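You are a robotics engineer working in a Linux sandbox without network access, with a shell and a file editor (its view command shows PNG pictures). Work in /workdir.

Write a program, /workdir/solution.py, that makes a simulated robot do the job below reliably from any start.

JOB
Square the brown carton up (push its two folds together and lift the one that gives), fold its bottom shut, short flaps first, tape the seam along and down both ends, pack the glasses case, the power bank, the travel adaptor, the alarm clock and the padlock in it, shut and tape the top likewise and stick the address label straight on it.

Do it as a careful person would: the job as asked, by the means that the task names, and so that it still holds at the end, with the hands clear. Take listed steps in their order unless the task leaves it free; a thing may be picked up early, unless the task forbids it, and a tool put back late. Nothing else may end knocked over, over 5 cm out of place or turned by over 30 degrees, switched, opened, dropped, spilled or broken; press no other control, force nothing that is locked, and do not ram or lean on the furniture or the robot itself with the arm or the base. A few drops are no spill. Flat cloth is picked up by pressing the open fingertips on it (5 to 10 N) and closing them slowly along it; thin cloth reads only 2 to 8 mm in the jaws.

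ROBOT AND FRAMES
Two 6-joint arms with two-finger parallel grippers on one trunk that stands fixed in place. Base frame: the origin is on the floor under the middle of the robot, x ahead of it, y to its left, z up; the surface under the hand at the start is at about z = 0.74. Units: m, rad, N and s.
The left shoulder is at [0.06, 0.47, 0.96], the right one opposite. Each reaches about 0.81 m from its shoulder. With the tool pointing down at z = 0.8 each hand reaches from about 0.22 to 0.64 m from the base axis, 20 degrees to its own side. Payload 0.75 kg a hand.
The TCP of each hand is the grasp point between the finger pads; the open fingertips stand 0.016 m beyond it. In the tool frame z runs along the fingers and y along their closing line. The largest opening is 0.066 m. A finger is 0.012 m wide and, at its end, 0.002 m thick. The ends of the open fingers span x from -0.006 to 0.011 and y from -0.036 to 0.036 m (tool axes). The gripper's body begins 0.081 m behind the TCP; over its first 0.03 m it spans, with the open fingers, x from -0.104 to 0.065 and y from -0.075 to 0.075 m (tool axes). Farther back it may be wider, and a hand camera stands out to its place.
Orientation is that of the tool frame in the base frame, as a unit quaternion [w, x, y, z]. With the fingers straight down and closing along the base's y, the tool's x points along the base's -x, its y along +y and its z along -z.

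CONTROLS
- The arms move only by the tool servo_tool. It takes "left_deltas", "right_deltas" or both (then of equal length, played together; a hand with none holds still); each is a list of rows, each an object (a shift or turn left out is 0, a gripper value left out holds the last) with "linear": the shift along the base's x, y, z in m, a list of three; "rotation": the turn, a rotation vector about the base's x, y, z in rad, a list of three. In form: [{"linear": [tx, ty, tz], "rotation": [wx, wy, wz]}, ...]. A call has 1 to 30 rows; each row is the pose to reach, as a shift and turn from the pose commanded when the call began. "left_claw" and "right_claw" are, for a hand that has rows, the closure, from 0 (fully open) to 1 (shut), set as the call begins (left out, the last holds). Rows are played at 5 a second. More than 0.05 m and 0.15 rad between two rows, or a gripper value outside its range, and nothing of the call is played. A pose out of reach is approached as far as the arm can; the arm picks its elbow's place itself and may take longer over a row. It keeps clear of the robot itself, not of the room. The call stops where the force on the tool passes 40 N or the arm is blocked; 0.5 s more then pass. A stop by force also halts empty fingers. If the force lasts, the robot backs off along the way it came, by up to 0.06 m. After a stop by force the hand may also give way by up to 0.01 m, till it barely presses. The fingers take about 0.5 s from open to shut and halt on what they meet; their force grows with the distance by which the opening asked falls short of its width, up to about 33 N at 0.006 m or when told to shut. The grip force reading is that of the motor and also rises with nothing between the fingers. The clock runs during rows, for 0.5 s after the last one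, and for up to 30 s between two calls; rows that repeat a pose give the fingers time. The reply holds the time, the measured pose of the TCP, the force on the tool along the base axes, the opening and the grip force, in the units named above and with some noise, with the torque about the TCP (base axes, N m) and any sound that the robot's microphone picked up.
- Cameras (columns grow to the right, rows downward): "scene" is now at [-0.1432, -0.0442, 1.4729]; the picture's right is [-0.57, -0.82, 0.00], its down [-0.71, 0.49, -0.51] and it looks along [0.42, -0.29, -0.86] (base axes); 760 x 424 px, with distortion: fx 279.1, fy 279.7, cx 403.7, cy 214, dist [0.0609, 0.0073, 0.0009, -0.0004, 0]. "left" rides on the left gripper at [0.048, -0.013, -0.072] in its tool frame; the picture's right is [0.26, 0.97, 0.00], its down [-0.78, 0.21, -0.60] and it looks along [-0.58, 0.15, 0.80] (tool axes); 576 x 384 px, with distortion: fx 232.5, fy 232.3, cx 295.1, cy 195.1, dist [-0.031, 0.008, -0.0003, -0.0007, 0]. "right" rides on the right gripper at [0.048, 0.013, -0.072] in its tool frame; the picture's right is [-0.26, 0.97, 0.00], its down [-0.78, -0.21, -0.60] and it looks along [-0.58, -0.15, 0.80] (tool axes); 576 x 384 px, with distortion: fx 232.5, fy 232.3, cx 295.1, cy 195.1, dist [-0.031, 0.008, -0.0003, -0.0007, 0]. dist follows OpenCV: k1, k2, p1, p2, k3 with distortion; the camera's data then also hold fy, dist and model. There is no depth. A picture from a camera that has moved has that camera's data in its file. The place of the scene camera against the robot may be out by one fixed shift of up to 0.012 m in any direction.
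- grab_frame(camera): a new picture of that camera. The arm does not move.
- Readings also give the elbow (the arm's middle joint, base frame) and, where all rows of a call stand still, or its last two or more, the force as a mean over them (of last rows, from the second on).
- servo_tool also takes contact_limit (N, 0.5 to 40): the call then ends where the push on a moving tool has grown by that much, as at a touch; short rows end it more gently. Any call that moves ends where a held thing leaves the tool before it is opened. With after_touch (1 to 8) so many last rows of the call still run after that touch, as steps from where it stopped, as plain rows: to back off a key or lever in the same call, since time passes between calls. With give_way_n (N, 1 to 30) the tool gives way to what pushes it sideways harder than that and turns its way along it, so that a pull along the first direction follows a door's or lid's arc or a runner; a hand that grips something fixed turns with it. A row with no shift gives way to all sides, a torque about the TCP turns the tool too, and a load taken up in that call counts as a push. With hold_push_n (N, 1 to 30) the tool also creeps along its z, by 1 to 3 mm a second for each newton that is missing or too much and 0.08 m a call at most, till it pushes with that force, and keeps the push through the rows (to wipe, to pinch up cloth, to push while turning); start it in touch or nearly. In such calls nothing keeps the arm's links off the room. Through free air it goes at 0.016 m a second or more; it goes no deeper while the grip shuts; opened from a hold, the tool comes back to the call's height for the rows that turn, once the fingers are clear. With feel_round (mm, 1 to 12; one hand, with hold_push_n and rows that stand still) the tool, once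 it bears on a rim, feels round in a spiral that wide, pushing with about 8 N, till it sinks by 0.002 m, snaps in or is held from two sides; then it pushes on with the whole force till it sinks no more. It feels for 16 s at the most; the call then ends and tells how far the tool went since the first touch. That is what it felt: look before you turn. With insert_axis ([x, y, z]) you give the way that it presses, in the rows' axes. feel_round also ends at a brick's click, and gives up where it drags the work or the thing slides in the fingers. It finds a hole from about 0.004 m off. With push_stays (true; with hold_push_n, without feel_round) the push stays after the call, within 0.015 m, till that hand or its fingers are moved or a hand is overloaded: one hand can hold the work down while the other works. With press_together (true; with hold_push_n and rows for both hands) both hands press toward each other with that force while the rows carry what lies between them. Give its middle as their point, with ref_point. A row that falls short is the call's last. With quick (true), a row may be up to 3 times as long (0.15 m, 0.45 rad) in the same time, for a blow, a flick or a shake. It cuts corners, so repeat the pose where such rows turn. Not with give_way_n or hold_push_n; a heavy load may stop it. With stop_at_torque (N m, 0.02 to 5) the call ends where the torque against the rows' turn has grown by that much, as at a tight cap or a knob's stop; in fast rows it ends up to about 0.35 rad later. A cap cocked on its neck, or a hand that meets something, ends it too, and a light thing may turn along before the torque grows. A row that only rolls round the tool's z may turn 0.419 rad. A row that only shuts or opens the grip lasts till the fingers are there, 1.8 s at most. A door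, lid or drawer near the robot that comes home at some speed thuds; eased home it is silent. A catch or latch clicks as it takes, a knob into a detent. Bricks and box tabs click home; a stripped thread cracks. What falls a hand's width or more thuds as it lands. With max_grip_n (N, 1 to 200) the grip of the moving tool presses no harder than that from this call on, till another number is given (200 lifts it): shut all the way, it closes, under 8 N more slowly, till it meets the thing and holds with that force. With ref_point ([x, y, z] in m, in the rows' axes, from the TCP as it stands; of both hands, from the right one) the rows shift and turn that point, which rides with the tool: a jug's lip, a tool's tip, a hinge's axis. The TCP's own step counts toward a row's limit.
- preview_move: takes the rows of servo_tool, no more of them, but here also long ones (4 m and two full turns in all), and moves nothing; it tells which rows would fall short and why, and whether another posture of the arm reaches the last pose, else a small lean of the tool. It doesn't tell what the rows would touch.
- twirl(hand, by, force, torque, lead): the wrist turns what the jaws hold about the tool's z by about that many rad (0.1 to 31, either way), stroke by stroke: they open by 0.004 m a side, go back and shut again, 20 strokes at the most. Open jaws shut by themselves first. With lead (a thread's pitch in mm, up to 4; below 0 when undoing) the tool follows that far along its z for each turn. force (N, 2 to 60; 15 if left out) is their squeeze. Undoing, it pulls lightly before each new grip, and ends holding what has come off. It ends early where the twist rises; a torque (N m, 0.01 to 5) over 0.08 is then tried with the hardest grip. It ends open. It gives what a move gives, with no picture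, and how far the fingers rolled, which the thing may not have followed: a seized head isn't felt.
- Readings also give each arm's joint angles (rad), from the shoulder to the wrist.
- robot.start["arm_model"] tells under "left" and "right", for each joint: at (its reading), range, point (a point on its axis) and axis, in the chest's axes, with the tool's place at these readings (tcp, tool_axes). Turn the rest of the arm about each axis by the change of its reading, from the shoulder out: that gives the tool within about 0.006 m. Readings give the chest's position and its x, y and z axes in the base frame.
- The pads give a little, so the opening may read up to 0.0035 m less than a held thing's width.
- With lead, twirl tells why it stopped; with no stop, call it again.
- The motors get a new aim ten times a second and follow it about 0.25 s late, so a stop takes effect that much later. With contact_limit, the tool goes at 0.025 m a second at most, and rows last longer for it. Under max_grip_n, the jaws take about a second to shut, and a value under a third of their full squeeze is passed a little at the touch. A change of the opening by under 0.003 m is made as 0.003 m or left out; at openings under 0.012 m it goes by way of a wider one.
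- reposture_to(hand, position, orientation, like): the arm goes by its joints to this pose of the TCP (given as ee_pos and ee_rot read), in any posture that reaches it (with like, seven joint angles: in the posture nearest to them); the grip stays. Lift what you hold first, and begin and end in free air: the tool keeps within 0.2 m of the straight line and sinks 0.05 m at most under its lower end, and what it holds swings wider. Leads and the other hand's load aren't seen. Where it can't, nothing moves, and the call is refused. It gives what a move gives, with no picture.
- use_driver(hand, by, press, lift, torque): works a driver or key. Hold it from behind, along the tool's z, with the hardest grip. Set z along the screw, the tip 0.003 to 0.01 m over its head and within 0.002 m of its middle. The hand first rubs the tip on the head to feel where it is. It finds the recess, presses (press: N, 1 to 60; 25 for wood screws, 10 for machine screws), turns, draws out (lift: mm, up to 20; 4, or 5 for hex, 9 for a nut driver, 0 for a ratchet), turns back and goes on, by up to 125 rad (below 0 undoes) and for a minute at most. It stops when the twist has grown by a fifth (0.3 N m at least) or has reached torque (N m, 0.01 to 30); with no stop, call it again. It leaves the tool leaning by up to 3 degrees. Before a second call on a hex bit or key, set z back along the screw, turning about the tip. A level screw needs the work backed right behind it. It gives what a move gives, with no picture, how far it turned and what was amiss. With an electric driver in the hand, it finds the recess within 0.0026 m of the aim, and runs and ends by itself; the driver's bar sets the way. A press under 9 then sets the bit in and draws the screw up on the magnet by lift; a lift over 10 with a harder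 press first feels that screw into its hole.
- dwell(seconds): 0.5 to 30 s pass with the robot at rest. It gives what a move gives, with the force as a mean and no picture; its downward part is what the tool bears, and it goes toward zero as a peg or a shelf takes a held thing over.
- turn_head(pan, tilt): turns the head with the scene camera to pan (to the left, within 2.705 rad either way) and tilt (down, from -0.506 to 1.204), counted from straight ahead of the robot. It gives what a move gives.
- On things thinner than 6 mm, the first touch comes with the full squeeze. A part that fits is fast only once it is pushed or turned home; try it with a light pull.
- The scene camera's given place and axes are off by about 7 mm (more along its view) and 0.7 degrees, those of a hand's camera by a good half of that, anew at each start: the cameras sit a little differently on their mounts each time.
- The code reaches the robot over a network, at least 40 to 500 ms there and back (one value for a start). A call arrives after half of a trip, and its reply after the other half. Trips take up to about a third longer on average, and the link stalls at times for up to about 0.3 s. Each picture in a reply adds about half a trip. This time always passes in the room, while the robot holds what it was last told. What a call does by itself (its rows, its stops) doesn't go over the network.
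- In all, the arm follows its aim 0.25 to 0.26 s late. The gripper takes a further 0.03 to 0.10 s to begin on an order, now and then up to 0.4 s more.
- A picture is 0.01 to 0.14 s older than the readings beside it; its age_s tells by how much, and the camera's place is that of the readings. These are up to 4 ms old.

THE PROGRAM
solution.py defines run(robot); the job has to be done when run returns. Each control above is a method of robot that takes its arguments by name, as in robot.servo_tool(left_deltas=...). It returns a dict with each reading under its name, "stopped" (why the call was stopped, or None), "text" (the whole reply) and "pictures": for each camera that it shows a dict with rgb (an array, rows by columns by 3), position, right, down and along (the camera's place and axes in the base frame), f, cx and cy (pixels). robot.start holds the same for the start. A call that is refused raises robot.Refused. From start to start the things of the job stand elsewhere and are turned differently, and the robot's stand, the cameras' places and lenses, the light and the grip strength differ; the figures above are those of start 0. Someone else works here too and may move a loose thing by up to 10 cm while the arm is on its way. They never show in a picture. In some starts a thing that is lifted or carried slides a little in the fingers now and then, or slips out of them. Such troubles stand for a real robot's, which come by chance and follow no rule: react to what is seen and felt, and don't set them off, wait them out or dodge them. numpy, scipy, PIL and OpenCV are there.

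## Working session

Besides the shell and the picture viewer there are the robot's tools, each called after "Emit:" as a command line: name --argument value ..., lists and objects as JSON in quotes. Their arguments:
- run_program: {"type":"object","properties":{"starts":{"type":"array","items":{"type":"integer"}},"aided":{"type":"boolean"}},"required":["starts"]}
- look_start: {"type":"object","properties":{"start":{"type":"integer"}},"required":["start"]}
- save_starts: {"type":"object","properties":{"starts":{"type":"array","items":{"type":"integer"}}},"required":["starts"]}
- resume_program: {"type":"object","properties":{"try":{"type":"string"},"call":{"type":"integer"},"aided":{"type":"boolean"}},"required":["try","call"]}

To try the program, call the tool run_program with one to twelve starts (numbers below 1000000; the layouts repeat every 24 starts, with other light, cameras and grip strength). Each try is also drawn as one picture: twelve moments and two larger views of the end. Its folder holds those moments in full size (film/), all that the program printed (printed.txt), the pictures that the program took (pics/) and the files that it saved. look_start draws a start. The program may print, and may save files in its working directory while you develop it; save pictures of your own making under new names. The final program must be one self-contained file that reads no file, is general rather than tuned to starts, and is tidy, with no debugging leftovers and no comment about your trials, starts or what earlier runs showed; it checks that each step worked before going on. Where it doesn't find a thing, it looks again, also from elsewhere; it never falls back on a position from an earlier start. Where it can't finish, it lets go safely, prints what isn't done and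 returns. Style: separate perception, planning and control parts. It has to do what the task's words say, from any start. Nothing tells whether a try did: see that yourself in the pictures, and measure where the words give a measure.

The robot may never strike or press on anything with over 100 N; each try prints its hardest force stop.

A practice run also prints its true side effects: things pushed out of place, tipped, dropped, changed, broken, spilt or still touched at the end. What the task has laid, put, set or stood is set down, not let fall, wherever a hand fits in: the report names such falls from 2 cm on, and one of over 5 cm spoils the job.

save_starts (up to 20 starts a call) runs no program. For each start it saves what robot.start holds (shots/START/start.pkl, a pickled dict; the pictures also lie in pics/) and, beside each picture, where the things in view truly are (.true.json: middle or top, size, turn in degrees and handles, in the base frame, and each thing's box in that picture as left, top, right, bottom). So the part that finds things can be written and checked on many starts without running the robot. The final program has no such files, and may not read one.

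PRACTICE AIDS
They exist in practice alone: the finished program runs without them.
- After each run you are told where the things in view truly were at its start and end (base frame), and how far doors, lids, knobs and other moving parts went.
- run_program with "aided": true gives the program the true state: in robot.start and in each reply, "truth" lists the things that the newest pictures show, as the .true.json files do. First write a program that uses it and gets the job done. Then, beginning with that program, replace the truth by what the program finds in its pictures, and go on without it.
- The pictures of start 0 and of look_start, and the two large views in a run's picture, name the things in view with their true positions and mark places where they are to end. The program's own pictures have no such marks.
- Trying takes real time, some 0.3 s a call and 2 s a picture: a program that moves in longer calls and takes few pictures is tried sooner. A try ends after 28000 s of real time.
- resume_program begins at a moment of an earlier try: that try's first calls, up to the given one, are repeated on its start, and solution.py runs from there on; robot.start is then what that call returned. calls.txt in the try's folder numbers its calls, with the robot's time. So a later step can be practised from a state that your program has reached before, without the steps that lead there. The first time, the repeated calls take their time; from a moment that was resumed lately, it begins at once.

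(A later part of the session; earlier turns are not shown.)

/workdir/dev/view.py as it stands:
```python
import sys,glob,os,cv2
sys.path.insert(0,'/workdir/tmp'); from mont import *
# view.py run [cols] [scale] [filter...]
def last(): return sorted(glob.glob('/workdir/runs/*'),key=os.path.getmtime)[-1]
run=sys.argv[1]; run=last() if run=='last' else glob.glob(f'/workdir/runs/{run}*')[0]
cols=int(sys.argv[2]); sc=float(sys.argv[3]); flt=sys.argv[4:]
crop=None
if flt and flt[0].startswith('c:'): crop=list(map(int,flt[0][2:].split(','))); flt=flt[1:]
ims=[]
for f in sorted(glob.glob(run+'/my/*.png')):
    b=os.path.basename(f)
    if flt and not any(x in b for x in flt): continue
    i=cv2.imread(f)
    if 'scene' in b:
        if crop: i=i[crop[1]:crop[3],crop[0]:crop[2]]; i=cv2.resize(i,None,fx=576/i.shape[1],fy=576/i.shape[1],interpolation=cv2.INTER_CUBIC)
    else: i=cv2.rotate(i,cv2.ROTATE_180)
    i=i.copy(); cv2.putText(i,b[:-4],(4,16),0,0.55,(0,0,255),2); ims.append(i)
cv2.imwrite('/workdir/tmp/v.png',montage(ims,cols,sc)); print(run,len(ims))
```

Emit:
resume_program --try "045_start14" --call 104 --aided true

```text
start 14: the program ran to its end; ended at 271 s after 65 calls; force stops 0; side effects: post carton back bottom is still touched; post carton front bottom is still touched; picture: runs/046_start14/film.png
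truly, at the start (base frame, m): brown carton middle [0.497, -0.145, 0.742], turned -90.0 degrees; glasses case middle [0.437, 0.213, 0.757], turned -2.0 degrees; brown carton inside top [0.455, -0.145, 0.841], turned -90.0 degrees; power bank middle [0.427, 0.128, 0.751], turned 3.0 degrees; travel adaptor middle [0.559, 0.03, 0.759], turned -88.0 degrees; alarm clock middle [0.487, 0.043, 0.752], turned -95.0 degrees; padlock middle [0.41, 0.307, 0.749], turned -45.0 degrees; address label middle [0.63, 0.168, 0.815], turned -90.0 degrees; brown carton left bottom flap middle [0.403, -0.117, 0.749], turned to 0.0 degrees (shut 90.0, open 0.0); brown carton front bottom flap middle [0.399, -0.145, 0.742], turned to 0.0 degrees (shut 90.0, open 0.0); label feeder middle [0.648, 0.168, 0.777], turned -90.0 degrees; brown carton left wall middle [0.497, -0.117, 0.749], turned to 2.0 degrees (shut 90.0, open 0.0); brown carton back bottom flap middle [0.399, -0.34, 0.752], turned to 0.0 degrees (shut 90.0, open 0.0); brown carton right bottom flap middle [0.403, -0.368, 0.745], turned to -0.0 degrees (shut 90.0, open 0.0)
truly, at the end (base frame, m): brown carton middle [0.347, -0.194, 0.886], turned -80.0 degrees; glasses case middle [0.437, 0.213, 0.757], turned -2.0 degrees; brown carton inside top [0.445, -0.177, 0.929], turned -80.0 degrees; power bank middle [0.432, 0.134, 0.751], turned 4.0 degrees; travel adaptor middle [0.545, 0.079, 0.759], turned -137.0 degrees; alarm clock middle [0.5, 0.343, 0.752], turned -95.0 degrees; padlock middle [0.41, 0.307, 0.749], turned -45.0 degrees; address label middle [0.63, 0.168, 0.815], turned -90.0 degrees; brown carton left bottom flap middle [0.432, -0.101, 0.931], turned to 90.0 degrees (shut 90.0, open 0.0); brown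 carton left wall middle [0.423, -0.052, 0.886], turned to 89.9 degrees (shut 90.0, open 0.0); brown carton front bottom flap middle [0.395, -0.185, 0.934], turned to 90.2 degrees (shut 90.0, open 0.0); brown carton back bottom flap middle [0.494, -0.169, 0.934], turned to 90.2 degrees (shut 90.0, open 0.0); brown carton back wall middle [0.543, -0.161, 0.886], turned to 90.1 degrees (shut 90.0, open 0.0); brown carton left top flap middle [0.423, -0.052, 0.793], turned to -0.0 degrees (shut 90.0, open 0.0); brown carton right bottom flap middle [0.458, -0.253, 0.931], turned to 90.0 degrees (shut 90.0, open 0.0); brown carton front top flap middle [0.35, -0.193, 0.789], turned to 3.8 degrees (shut 90.0, open 0.0)
truly, parts that move: brown carton left bottom flap turns from 90 (shut) to 0 (open) degrees: 0 at the start, 0 to 124.8 on the way, 90 at the end; brown carton front bottom flap turns from 90 (shut) to 0 (open) degrees: 0 at the start, 0 to 90.2 on the way, 90.2 at the end; brown carton left wall turns from 90 (shut) to 0 (open) degrees: 2 at the start, 2 to 96.8 on the way, 89.9 at the end; brown carton back bottom flap turns from 90 (shut) to 0 (open) degrees: 0 at the start, 0 to 90.2 on the way, 90.2 at the end; brown carton right bottom flap turns from 90 (shut) to 0 (open) degrees: -0 at the start, -0 to 126.9 on the way, 90 at the end; brown carton right wall turns from 90 (shut) to 0 (open) degrees: 96.8 at the start, 89 to 96.8 on the way, 89.9 at the end; brown carton right top flap turns from 90 (shut) to 0 (open) degrees: 0.2 at the start, 0.2 to 0.2 on the way, 0.2 at the end; brown carton left top flap turns from 90 (shut) to 0 (open) degrees: -0 at the start, -0 to -0 on the way, -0 at the end
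```

```bash
cd /workdir; dev/log 32 ' T |STOP|^\[0' | cut -c1-150; dev/log 1; python3 dev/view.py last 4 0.5 c:250,40,650,360
```

```text
/workdir/runs/046_start14/
 T back=91 left=89 right=89 | carton [0.351, -0.19, 0.886] yaw -81.0 tilt 90
[0.4493 -0.1744 0.9345] 9.0
 T back=90.9 left=89.1 leftB=124.8 right=89.1 rightB=126.9 | carton [0.352, -0.192, 0.886] yaw -80.0 tilt 90
 T back=90.9 frontB=0.6 left=89.1 leftB=74.7 right=89.1 rightB=75.7 | carton [0.352, -0.192, 0.886] yaw -80.0 tilt 90
[0.45 -0.1747 0.9345] 10.0
 T back=90.9 frontB=0.6 left=89.1 leftB=95.3 right=89.1 rightB=95.5 | carton [0.351, -0.192, 0.886] yaw -80.0 tilt 90
[0.449 -0.1747 0.9345] 10.0
 T back=91 backB=47.2 frontB=0.6 left=89 leftB=86.6 right=89 rightB=88.3 | carton [0.351, -0.192, 0.887] yaw -80.0 tilt 90
 T back=90.9 backB=43.9 frontB=0.6 left=89.1 leftB=86.4 right=89.1 rightB=88 | carton [0.353, -0.192, 0.886] yaw -80.0 tilt 90
[0.451 -0.1747 0.9345] 10.0
 T back=90.1 backB=43.4 frontB=78.5 left=89.9 leftB=89.2 right=89.9 rightB=89.2 | carton [0.347, -0.194, 0.886] yaw -80.0 tilt 90
[0.445 -0.1767 0.9345] 10.0
 T back=90 backB=43.4 frontB=90.2 left=90 leftB=90 right=90 rightB=90 | carton [0.348, -0.194, 0.886] yaw -80.0 tilt 90
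[0.446 -0.1767 0.9345] 10.0
 T back=90.1 backB=90.2 frontB=90.2 frontT=3.8 left=89.9 leftB=90 rightB=90 | carton [0.347, -0.194, 0.886] yaw -80.0 tilt 90
[0.445 -0.1767 0.9345] 10.0
/workdir/runs/046_start14/
[169 t=270.7] jump r p=[0.401 -0.55 0.981] err=[0.7 0. 0.7] rerr=[-0.1 -0.3 -0.1] f=[-7.4 1.7 -3.] op=0.066 g=0.0
/workdir/runs/046_start14 11
```

View /workdir/tmp/v.png

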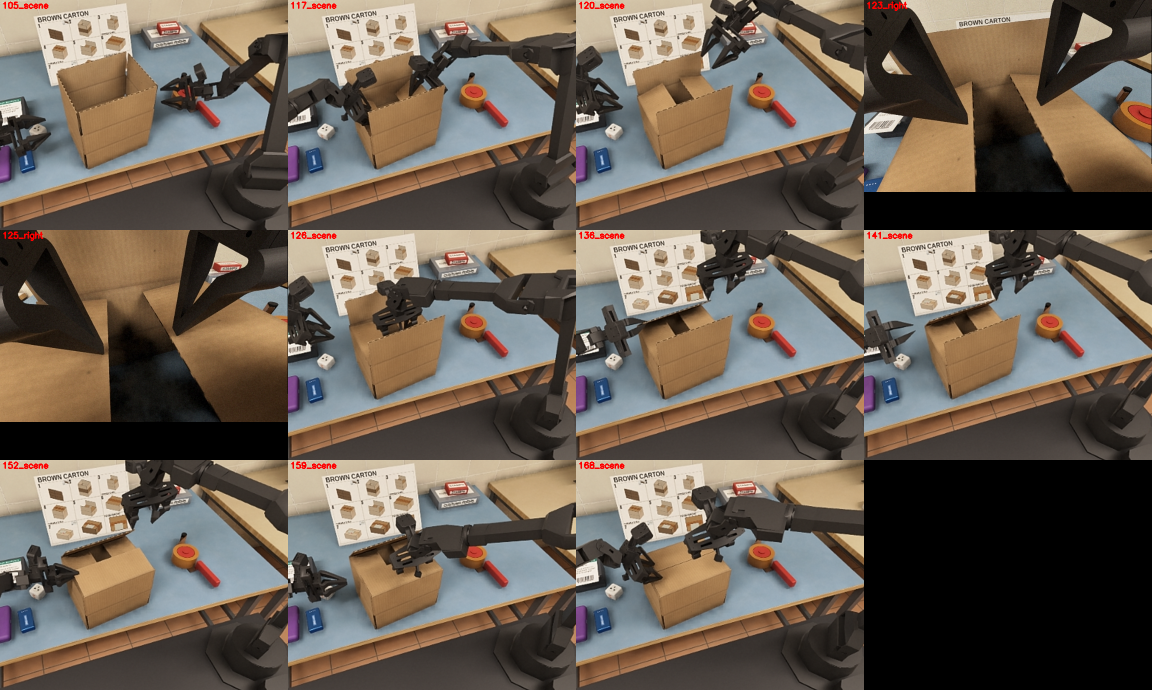

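```bash
cd /workdir; ls dev tmp | head -100
```

```text
dev:
__pycache__
calib0.py
calib1.py
calib2.py
calib3.py
dry
exp_flap1.py
exp_flap2.py
exp_flap3.py
exp_flap4.py
exp_sq.py
exp_stand.py
exp_stand2.py
exp_stand3.py
exp_stand4.py
fing.py
gun.py
layouts.py
lib.py
log
ov.py
steps.py
view.py

tmp:
006_start14.pkl
006_start38.pkl
an.py
dry
f1.py
f2.pkl
f2.py
f3.py
m1.png
m2.png
mont.py
v.png
```

```bash
cd /workdir; cat dev/lib.py; cat dev/gun.py; cat dev/steps.py
```

```text
import numpy as np, pickle, os, time, json, cv2
from scipy.spatial.transform import Rotation as Rot
np.set_printoptions(precision=4,suppress=True,linewidth=160)
A=lambda *v: np.array(v,float)
def unit(v): v=np.asarray(v,float); return v/np.linalg.norm(v)
def rv(v): return Rot.from_rotvec(v).as_matrix()
def Rx(a): return rv([a,0,0])
def Ry(a): return rv([0,a,0])
def Rz(a): return rv([0,0,a])
def logR(R): return Rot.from_matrix(R).as_rotvec()
def q_of(R):
    x,y,z,w=Rot.from_matrix(R).as_quat(); return [float(w),float(x),float(y),float(z)]
def R_of(q): return Rot.from_quat([q[1],q[2],q[3],q[0]]).as_matrix()
def frame(z,yhint):
    z=unit(z); y=np.array(yhint,float); y=unit(y-z*(y@z))
    return np.column_stack([np.cross(y,z),y,z])
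def framex(z,xhint):
    z=unit(z); x=np.array(xhint,float); x=unit(x-z*(x@z))
    return np.column_stack([x,np.cross(z,x),z])
D=np.radians
SH={'left':A(0.06,0.47,0.96),'right':A(0.06,-0.47,0.96)}
SG={'left':A(-1,1,1,-1,1,-1),'right':A(1,1,1,1,1,1)}
LO=A(-3.05433,-1.81514,0.03491,-3.05433,-1.8326,-3.05433); HI=A(3.05433,1.22173,3.10669,3.05433,2.19911,3.05433)
LT=0.1997
def fk(h,q,full=False):
    q=np.asarray(q)*SG[h]
    R1=Rz(q[0]); R2=R1@Ry(q[1]); e=SH[h]+R2@A(0.0596,0,0.3); R3=R2@Ry(q[2]); w=e+R3@A(0,0,0.3)
    R4=R3@Rz(q[3]); R5=R4@Ry(q[4]); R=R5@Rz(q[5]); p=w+R@A(0,0,LT)
    if full: return p,R,e,w,[R1,R2,R3,R4,R5]
    return p,R
def ik(h,p,R):
    "all in-range solutions"
    w=p-R[:,2]*LT-SH[h]; q0=np.arctan2(w[1],w[0]); r=np.hypot(w[0],w[1]); d=np.hypot(r,w[2])
    L1=np.hypot(0.0596,0.3); a=np.arctan2(0.0596,0.3)
    c=(d*d-L1*L1-0.09)/(2*L1*0.3)
    if abs(c)>1: return []
    b=np.arccos(c); q2=b+a; q1=np.arctan2(r,w[2])-np.arctan2(0.3*np.sin(b),L1+0.3*np.cos(b))-a
    M=(Rz(q0)@Ry(q1+q2)).T@R
    out=[]
    for s in (1,-1):
        q4=s*np.arccos(np.clip(M[2,2],-1,1)); q3=np.arctan2(s*M[1,2],s*M[0,2]); q5=np.arctan2(s*M[2,1],-s*M[2,0])
        q=A(q0,q1,q2,q3,q4,q5)*SG[h]
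        if np.all(q>LO) and np.all(q<HI): out.append(q)
    return out
def q7(q): return [float(x) for x in (q[0],q[1],0,q[2],q[3],q[4],q[5])]
def q6(q): return A(q[0],q[1],q[3],q[4],q[5],q[6])
def jaxes(h,q):
    p,R,e,w,Rs=fk(h,q,True); s=SG[h]
    ax=[A(0,0,1),Rs[0][:,1],Rs[1][:,1],Rs[2][:,2],Rs[3][:,1],R[:,2]]; pt=[SH[h],SH[h],e,w,w,w]
    return p,R,e,w,np.array([a*x for a,x in zip(ax,s)]),np.array(pt)
def gtorque(h,q,load=None):
    p,R,e,w,ax,pt=jaxes(h,q)
    ms=[(0.8,SH[h]+(e-SH[h])*0.7,2),(0.32,e+(w-e)*0.35,3),(0.41,e+(w-e)*0.83,4),(0.115,w+R[:,2]*0.047,5),(0.55,w+R@A(-0.012,0,0.1),6)]
    if load: ms.append((load[0],p+R@load[1],6))
    t=np.zeros(6)
    for m,c,n in ms: t[:n]+=(np.cross(c-pt[:n],A(0,0,-9.81*m))*ax[:n]).sum(1)
    return t
COMP=A(0.011,0.003,0.0026,0.013,0.013,0.03)
def near(h,p,R,q):
    s=ik(h,p,R)
    if not s: raise ValueError(f'no ik {h} {p} {R[:,2]}')
    return min(s,key=lambda x:np.abs(x-q).sum())
def branch(k,poses,q0):
    best=[]
    for q in ik(k,*poses[0]):
        qq=q; m=9
        for (p0,R0),(p1,R1) in zip(poses,poses[1:]):
            for f in np.linspace(0,1,9)[1:]:
                S=ik(k,p0+f*(p1-p0),rv(f*logR(R1@R0.T))@R0)
                q2=min(S,key=lambda x:np.abs(x-qq).sum()) if S else qq+9
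                m=min(m,(q2-LO).min(),(HI-q2).min(),1.2-np.abs(q2-qq).max()); qq=q2
        best.append((min(m,0.15)-0.001*np.abs(q-q0).sum(),q))
    if not best: raise ValueError(f'no ik {k} {poses[0]}')
    m,q=max(best,key=lambda x:x[0])
    if m<0: import sys; sys.stderr.write(f'no clean branch {k} {m}\n')
    return q
OFF14={'right':D([-1.38,-0.1,0.1,4.5,-0.42,-0.15]),'left':D([-0.05,0.05,-0.35,-0.34,0.67,-2.4])}
MOUNT14={'right':np.r_[D([-0.41,-0.37,0.13]),0.0047,0.0001,-0.0033],'left':np.r_[D([-0.14,-0.25,0.33]),0,-0.0003,0.0044]}
class Hand: pass
class Bot:
    def __init__(s,robot,state=None):
        s.r=robot; s.h={k:Hand() for k in SH}; s.n=0; s.truth={}; s.log=[]; s.clock=0; s.vars={}
        for k in SH: s.h[k].off=OFF14[k]
        if state: s.load(state)
        else:
            s.take(robot.start)
            for k,h in s.h.items():
                h.cp,h.cR=h.rp.copy(),h.rR.copy(); h.dp,h.dR=h.p,h.R; h.dq=h.q+h.off; h.dir=np.zeros(6); h.load=None
    def load(s,state):
        d=pickle.load(open(state,'rb')); s.n=d['n']; s.truth=d['truth']; s.vars=d['vars']; s.clock=d['clock']
        for k in SH: s.h[k].__dict__.update(d[k])
    def save(s):
        os.makedirs('st',exist_ok=True)
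        pickle.dump({'n':s.n,'truth':s.truth,'vars':s.vars,'clock':s.clock,**{k:s.h[k].__dict__ for k in SH}},open(f'st/{s.n}.pkl','wb'))
    def take(s,r):
        for t in r.get('truth',[]): s.truth[t['name']]=dict(t,n=s.n)
        s.last=r
        if 'left_ee_pos' not in r: return
        s.clock=r['clock']
        for k,h in s.h.items():
            h.q=q6(r[k+'_joint angles']); h.rp=A(*r[k+'_ee_pos']); h.rR=R_of(r[k+'_ee_rot']); p0,R0=fk(k,h.q); h.p,h.R=fk(k,h.q+h.off); h.p=h.p+h.rp-p0; h.f=A(*r[k+'_wrist_force']); h.t=A(*r[k+'_ft_torque'])
            h.open=r[k+'_opening']; h.grip=r[k+'_gripper_force']
    def call(s,name,**kw):
        s.n+=1
        try: r=getattr(s.r,name)(**kw)
        except s.r.Refused as e:
            print('REFUSED',name,e); s.save(); raise
        s.take(r); return r
    def show(s,hs,tag=''):
        for k in hs:
            h=s.h[k]; print(f'[{s.n} t={s.clock}] {tag} {k[0]} p={h.p.round(3)} err={((h.p-h.dp)*1000).round(1)} rerr={np.degrees(logR(h.R@h.dR.T)).round(1)} f={h.f} op={h.open} g={h.grip}'+(f' STOP {s.last["stopped"]}' if s.last.get('stopped') else ''))
        for l in s.last['text'].split('\n'):
            if not l.startswith(('stops so far','clock','left_','right_','chest','head','left joints','right joints')): print('   >>',l)
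    def aim(s,k,p,R,q=None):
        h=s.h[k]; q=near(k,p,R,h.dq) if q is None else q
        h.dir=np.clip(h.dir+(q-h.dq)/0.003,-1,1); h.dq=q; h.dp,h.dR=p,R
        g=gtorque(k,q,h.load); fr=A(2,5+1.3*abs(g[1]),3+1.3*abs(g[2]),3,3,3)*1e-3*0.85
        qc=q-h.off-COMP*g+fr*h.dir
        F=getattr(h,'F',None)
        if F is not None:
            h.Fn=getattr(h,'Fn',np.zeros(3)); d=F-h.Fn; h.Fn=h.Fn+d*min(1,getattr(h,'Frate',2.5)/(np.linalg.norm(d)+1e-9))
            _,_,_,_,ax,pt=jaxes(k,q); qc=qc+COMP*(np.cross(p+R@getattr(h,'Fat',np.zeros(3))-pt,h.Fn)*ax).sum(1)
        return qc
    def jump(s,k,p,R,like=None,then=[]):
        p=A(*p); h=s.h[k]
        if then: like=branch(k,[(p,R)]+then,h.dq)
        qc=s.aim(k,p,R,like); cp,cR=fk(k,qc)
        r=s.call('reposture_to',hand=k,position=cp.tolist(),orientation=q_of(cR),like=q7(qc))
        h.cp,h.cR=cp,cR; s.show([k],'jump'); s.save(); return r
    def rows(s,paths,claw={},quiet=False,**kw):
        "paths: hand -> list of poses (one per row)"
        n=max(len(v) for v in paths.values())
        for i in range(0,n,30):
            a=dict(kw)
            for k,v in paths.items():
                h=s.h[k]; v=[fk(k,s.aim(k,A(*p),R)) for p,R in (v+[v[-1]]*(n-len(v)))[i:i+30]]
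                a[k+'_deltas']=[{'linear':(p-h.cp).tolist(),'rotation':logR(R@h.cR.T).tolist()} for p,R in v]
                if k in claw and i==0: a[k+'_claw']=float(claw[k])
                h.np_,h.nR=v[-1]
            r=s.call('servo_tool',**a)
            for k in paths: h=s.h[k]; h.cp,h.cR=A(*h.np_),h.nR
            if not quiet or r['stopped']: s.show(paths,'rows')
            if r['stopped']:
                for k in paths:
                    h=s.h[k]; h.dp,h.dR,h.dq=h.p,h.R,h.q+h.off; h.dir=np.zeros(6); h.cp,h.cR=h.rp,h.rR; h.Fn=np.zeros(3)
            s.save()
            if r['stopped']: break
        return r
    def move(s,left=None,right=None,v=0.15,w=0.6,claw={},**kw):
        "each hand: a pose or list of way poses; (p,None) keeps the turn"
        W={k:(x if isinstance(x,list) else [x]) for k,x in (('left',left),('right',right)) if x is not None}
        m=max(len(x) for x in W.values()); cur={k:(s.h[k].dp,s.h[k].dR) for k in W}
        dense={k:[cur[k]] for k in W}; T=[0]
        for j in range(m):
            t=1e-4
            for k in W:
                p,R=W[k][min(j,len(W[k])-1)]; p0,R0=dense[k][-1]
                p=p0 if p is None else A(*p); R=R0 if R is None else R
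                dense[k].append((p,R)); t=max(t,np.linalg.norm(p-p0)/v,np.linalg.norm(logR(R@R0.T))/w)
            T.append(T[-1]+t)
        n=max(1,int(np.ceil(T[-1]/0.2))); paths={k:[] for k in W}
        for t in np.linspace(0,T[-1],n+1)[1:]:
            j=min(np.searchsorted(T,t),m); f=(t-T[j-1])/(T[j]-T[j-1])
            for k in W:
                (p0,R0),(p1,R1)=dense[k][j-1],dense[k][j]
                paths[k].append((p0+f*(p1-p0),rv(f*logR(R1@R0.T))@R0))
        return s.rows(paths,claw,**kw)
    def grip(s,k,c,n=3,**kw):
        h=s.h[k]; return s.rows({k:[(h.dp,h.dR)]*n},{k:c},**kw)
    def pic(s,c,tag=None):
        r=s.call('grab_frame',camera=c); s.save(); p=dict(r['pictures'][c])
        if c in SH:
            h=s.h[c]; p0,R0=fk(c,h.q); p1,R1=fk(c,h.q+h.off); m=MOUNT14[c]; Q=R1@rv(m[:3])@R0.T; p['raw']={a:p[a] for a in('position','right','down','along')}
            p['position']=p1+R1@(R0.T@(p['position']-p0)+m[3:])
            for a in('right','down','along'): p[a]=Q@p[a]
        os.makedirs('my',exist_ok=True)
        name=f'my/{s.n:03d}_{c}'+(f'_{tag}' if tag else '')
        cv2.imwrite(name+'.png',p['rgb'][:,:,::-1]); pickle.dump({'pic':p,'truth':r.get('truth'),'hands':{k:dict(s.h[k].__dict__) for k in SH}},open(name+'.pkl','wb'))
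        return p
    def head(s,pan,tilt):
        s.call('turn_head',pan=pan,tilt=tilt); s.save()
    def wait(s,t):
        s.call('dwell',seconds=t); s.save()
    def carton(s,*only):
        out=[]; o2=[]
        for n,t in s.truth.items():
            if t['n']!=s.n: continue
            if 'now' in t: out.append(f"{n.replace('brown carton ','').replace(' flap','').replace(' wall','').replace(' bottom','B').replace(' top','T')}={t['now']:g}")
            elif n=='brown carton' or any(o in n for o in only) or ('tape' in n and 'gun' not in n): o2.append(f"{n.split()[-1]} {t.get('centre',t.get('top'))} yaw {t.get('yaw')} tilt {t.get('tilt')}")
        print('    T',' '.join(sorted(out)),'|','; '.join(o2))
    def see(s,c='scene',*only):
        s.pic(c); s.carton(*only)
def project(pic,P):
    P=np.atleast_2d(P)-pic['position']; x=P@pic['right']; y=P@pic['down']; z=P@pic['along']; x=x/z; y=y/z
    k1,k2,p1,p2,k3=pic['dist']; r2=x*x+y*y; g=1+k1*r2+k2*r2*r2+k3*r2**3
    return np.stack([pic['cx']+pic['f']*(x*g+2*p1*x*y+p2*(r2+2*x*x)),pic['cy']+pic['fy']*(y*g+p1*(r2+2*y*y)+2*p2*x*y)],1)
def rays(pic,uv):
    K=np.array([[pic['f'],0,pic['cx']],[0,pic['fy'],pic['cy']],[0,0,1]])
    n=cv2.undistortPoints(np.asarray(uv,float).reshape(-1,1,2),K,np.asarray(pic['dist'],float)).reshape(-1,2)
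    return n[:,:1]*pic['right']+n[:,1:]*pic['down']+pic['along']
def onz(pic,uv,z):
    d=rays(pic,uv); return pic['position']+d*((z-pic['position'][2])/d[:,2])[:,None]
def planeview(pic,o,ex,ey,rx,ry,res=0.0005,grid=0.02):
    xs=np.arange(rx[0],rx[1],res); ys=np.arange(ry[0],ry[1],res); X,Y=np.meshgrid(xs,ys)
    uv=project(pic,o+X.reshape(-1,1)*ex+Y.reshape(-1,1)*ey).astype(np.float32).reshape(*X.shape,2)
    im=cv2.remap(np.ascontiguousarray(pic['rgb'][:,:,::-1]),uv[...,0],uv[...,1],cv2.INTER_CUBIC)
    if grid:
        g=im.copy()
        for v in np.arange(np.ceil(rx[0]/grid),rx[1]/grid)*grid:
            u=int(round((v-rx[0])/res)); cv2.line(g,(u,0),(u,im.shape[0]),(0,255,255),1); cv2.putText(im,f'{v*100:.0f}',(u+2,10),0,0.38,(0,0,255),1)
        for v in np.arange(np.ceil(ry[0]/grid),ry[1]/grid)*grid:
            u=int(round((v-ry[0])/res)); cv2.line(g,(0,u),(im.shape[1],u),(0,255,255),1); cv2.putText(im,f'{v*100:.0f}',(0,u-2),0,0.38,(0,0,255),1)
        im=cv2.addWeighted(im,0.75,g,0.25,0)
    return im

def begin(robot,state=None):
    import sys,glob
    sys.stdout=open('log.txt','w',buffering=1)
    if state: state=glob.glob(f'/workdir/runs/{state[0]:03d}_*/st/{state[1]}.pkl')[0]
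    return Bot(robot,state)
DOWN=frame([0,0,-1],[0,1,0])
TIP=A(0.0037,0,0.016); Z=A(0,0,1)
def at(p,R,t=TIP): return (p-R@t,R)
def aimz(head,pitch): return A(np.cos(D(head))*np.cos(D(pitch)),np.sin(D(head))*np.cos(D(pitch)),-np.sin(D(pitch)))
def tool(head,pitch,roll=0):
    "z heading/pitch below horizontal; roll 0: closing axis level, D405 up"
    return Rz(D(head))@Ry(D(90+pitch))@Rz(D(roll))
def boxpose(b,z):
    t=b.truth['brown carton']; w=t['yaw']+90
    Y=Rz(D(w)); c=A(*t['centre'])+Y[:,0]*0.0995; c[2]=z; return c,w
from lib import *
RHO=A(0.143,-0.048,0)
class Gun:
    def __init__(s,g=A(-0.05,-0.017,-0.007),lean=10): s.g=g; s.R=tool(0,90-lean,0)
    def hand(s,pt,Q,ref=RHO): return (pt+Q@(s.g-ref),Q@s.R)
def Qt(Y,th):
    W,U=Y[:,0],Y[:,1]; x=np.sin(D(th))*U-np.cos(D(th))*Z; return np.column_stack([x,np.cross(-W,x),-W])
def drawgun(pic,p,R,G):
    im=np.ascontiguousarray(pic['rgb'][:,:,::-1]); Q=R@G.R.T; P=p-Q@G.g; t=np.linspace(0,2*np.pi,60)
    def poly(L,c): cv2.polylines(im,[np.int32(project(pic,P+np.array(L)@Q.T)*16)],True,c,1,cv2.LINE_AA,4)
    for c,r in(((0.040,0.011),0.053),((0.143,-0.048),0.012)):
        poly([(c[0]+r*np.cos(a),c[1]+r*np.sin(a),0.026) for a in t],(0,255,0))
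    return im
from gun import *
def close(b,ztop,pose=None):
    HL,HR=b.h['left'],b.h['right']; S={}
    def look():
        b.see(); c,w=pose(b) if pose else boxpose(b,ztop); Y=Rz(D(w)); S.update(c=c,Y=Y,W=Y[:,0],U=Y[:,1]); print(c,w); return c,Y,Y[:,0],Y[:,1]
    c,Y,W,U=look()
    def flap(sg,a,r,out=0):
        a=D(a); return c+U*sg*0.1267-Z*0.0035+r*(-sg*np.sin(a)*U+np.cos(a)*Z)+(0.0018+out)*(sg*np.cos(a)*U+np.sin(a)*Z)
    def ns(sg,a): a=D(a); return -(sg*np.cos(a)*U+np.sin(a)*Z)
    def P(sg,a,out=0): return at(flap(sg,a,0.06,out+0.003),Y@tool(-90*sg,np.interp(a,(0,90,125),(35,45,53)),0))
    b.jump('left',*P(1,0,0.04),then=[P(1,122)]); b.jump('right',*P(-1,0,0.04),then=[P(-1,122)])
    b.move(left=P(1,0),right=P(-1,0),v=0.05)
    for a in (8,20,40,60,80,100,122):
        HL.F=ns(1,a)*6; HR.F=ns(-1,a)*6; b.move(left=P(1,a),right=P(-1,a),v=0.05)
    b.wait(5); b.see(); HL.F=HR.F=Z*0
    b.move(left=[P(1,95),P(1,70),P(1,70,0.03)],right=[P(-1,95),P(-1,70),P(-1,70,0.03)],v=0.06)
    b.move(left=(HL.dp+Z*0.03+U*0.11,None),right=(HR.dp+Z*0.08,None),claw={'left':0.4},v=0.08)
    c,Y,W,U=look()
    def FK(h): return at(c-W*0.005+Z*(h-0.0017),Y@tool(0,76,0))
    b.jump('right',*FK(0.11),then=[FK(0)]); b.move(right=FK(0.045),v=0.06); b.pic('right'); HR.F=-Z*5; b.move(right=FK(-0.008),v=0.03); b.pic('right')
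    c,Y,W,U=look()
    def lf(sg,a,r,out): a=D(a); return c+W*sg*0.0995+r*(-sg*np.sin(a)*W+np.cos(a)*Z)+(0.0018+out)*(sg*np.cos(a)*W+np.sin(a)*Z)
    def nf(sg,a): a=D(a); return -(sg*np.cos(a)*W+np.sin(a)*Z)
    def FL(sg,a,u=0.10): return at(lf(sg,a,0.08,-0.0017)+U*(u+0.003),rv(-U*sg*D(a))@Y@tool(-90,15,0))
    def FF(sg,a,t): return nf(sg,a)*6+(sg*np.sin(D(a))*W-np.cos(D(a))*Z)*t*np.cos(D(a))
    def pinch(sg):
        b.jump('left',*FL(sg,0,0.165),then=[FL(sg,0),FL(sg,40),FL(sg,78)]); b.move(left=FL(sg,0,0.15),claw={'left':0.4}); b.move(left=FL(sg,0),v=0.05)
        b.grip('left',1,6,max_grip_n=20)
    pinch(1)
    for a in (10,22,35,48): HL.F=FF(1,a,9); b.move(left=FL(1,a),v=0.03)
    HR.F=Z*0; b.move(right=[(HR.dp+Z*0.05,None),(HR.dp+Z*0.14-W*0.03,None),(HR.dp+Z*0.14-W*0.03-U*0.1,None)],v=0.08); b.see()
    HL.F=FF(1,78,8); b.move(left=[FL(1,64),FL(1,78)],v=0.03); b.wait(4)
    HL.F=nf(1,78)*3; b.grip('left',0.75,3); HL.F=Z*0; b.move(left=[FL(1,60),FL(1,45),FL(1,45,0.165)],v=0.05); c,Y,W,U=look()
    pinch(-1); HL.F=-Z*12; b.grip('left',1,4)
    for a in (10,22,35,55,78): HL.F=FF(-1,a,13); b.move(left=FL(-1,a),v=0.03)
    c,Y,W,U=look()
    def FR(a,out=0): return at(lf(-1,a,0.06,out+0.003)-U*0.02,Y@tool(0,60,0))
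    p,R=FR(78,0.05); b.jump('right',p+Z*0.04,R,then=[FR(90)]); b.move(right=[(p,R),FR(78)],v=0.06); HR.F=nf(-1,78)*5; b.grip('right',0,3)
    HL.F=Z*0; b.grip('left',0.75,3); b.move(left=FL(-1,78,0.17),v=0.05)
    HR.F=-Z*15; b.move(right=FR(90),v=0.015); c,Y,W,U=look()
    def HS(a,out=0): return at(lf(1,a,np.interp(a,(40,90),(0.075,0.066)),out+0.003)+U*0.09-W*0.0335,Y@tool(-90,45,0))
    p,R=HS(37,0.025); b.jump('left',p+U*0.06+Z*0.02,R,then=[HS(90)]); b.move(left=(p,R),claw={'left':0}); b.move(left=HS(37),v=0.04)
    for a in (55,72,90): HL.F=nf(1,a)*6-Z*1.5; b.move(left=HS(a),v=0.04)
    HL.F=-Z*20; b.grip('left',0,6); HR.F=Z*0; b.move(right=(HR.dp+Z*0.1-W*0.05,None),v=0.06); look()
    b.jump('right',A(0.4,-0.55,0.98),DOWN)
```

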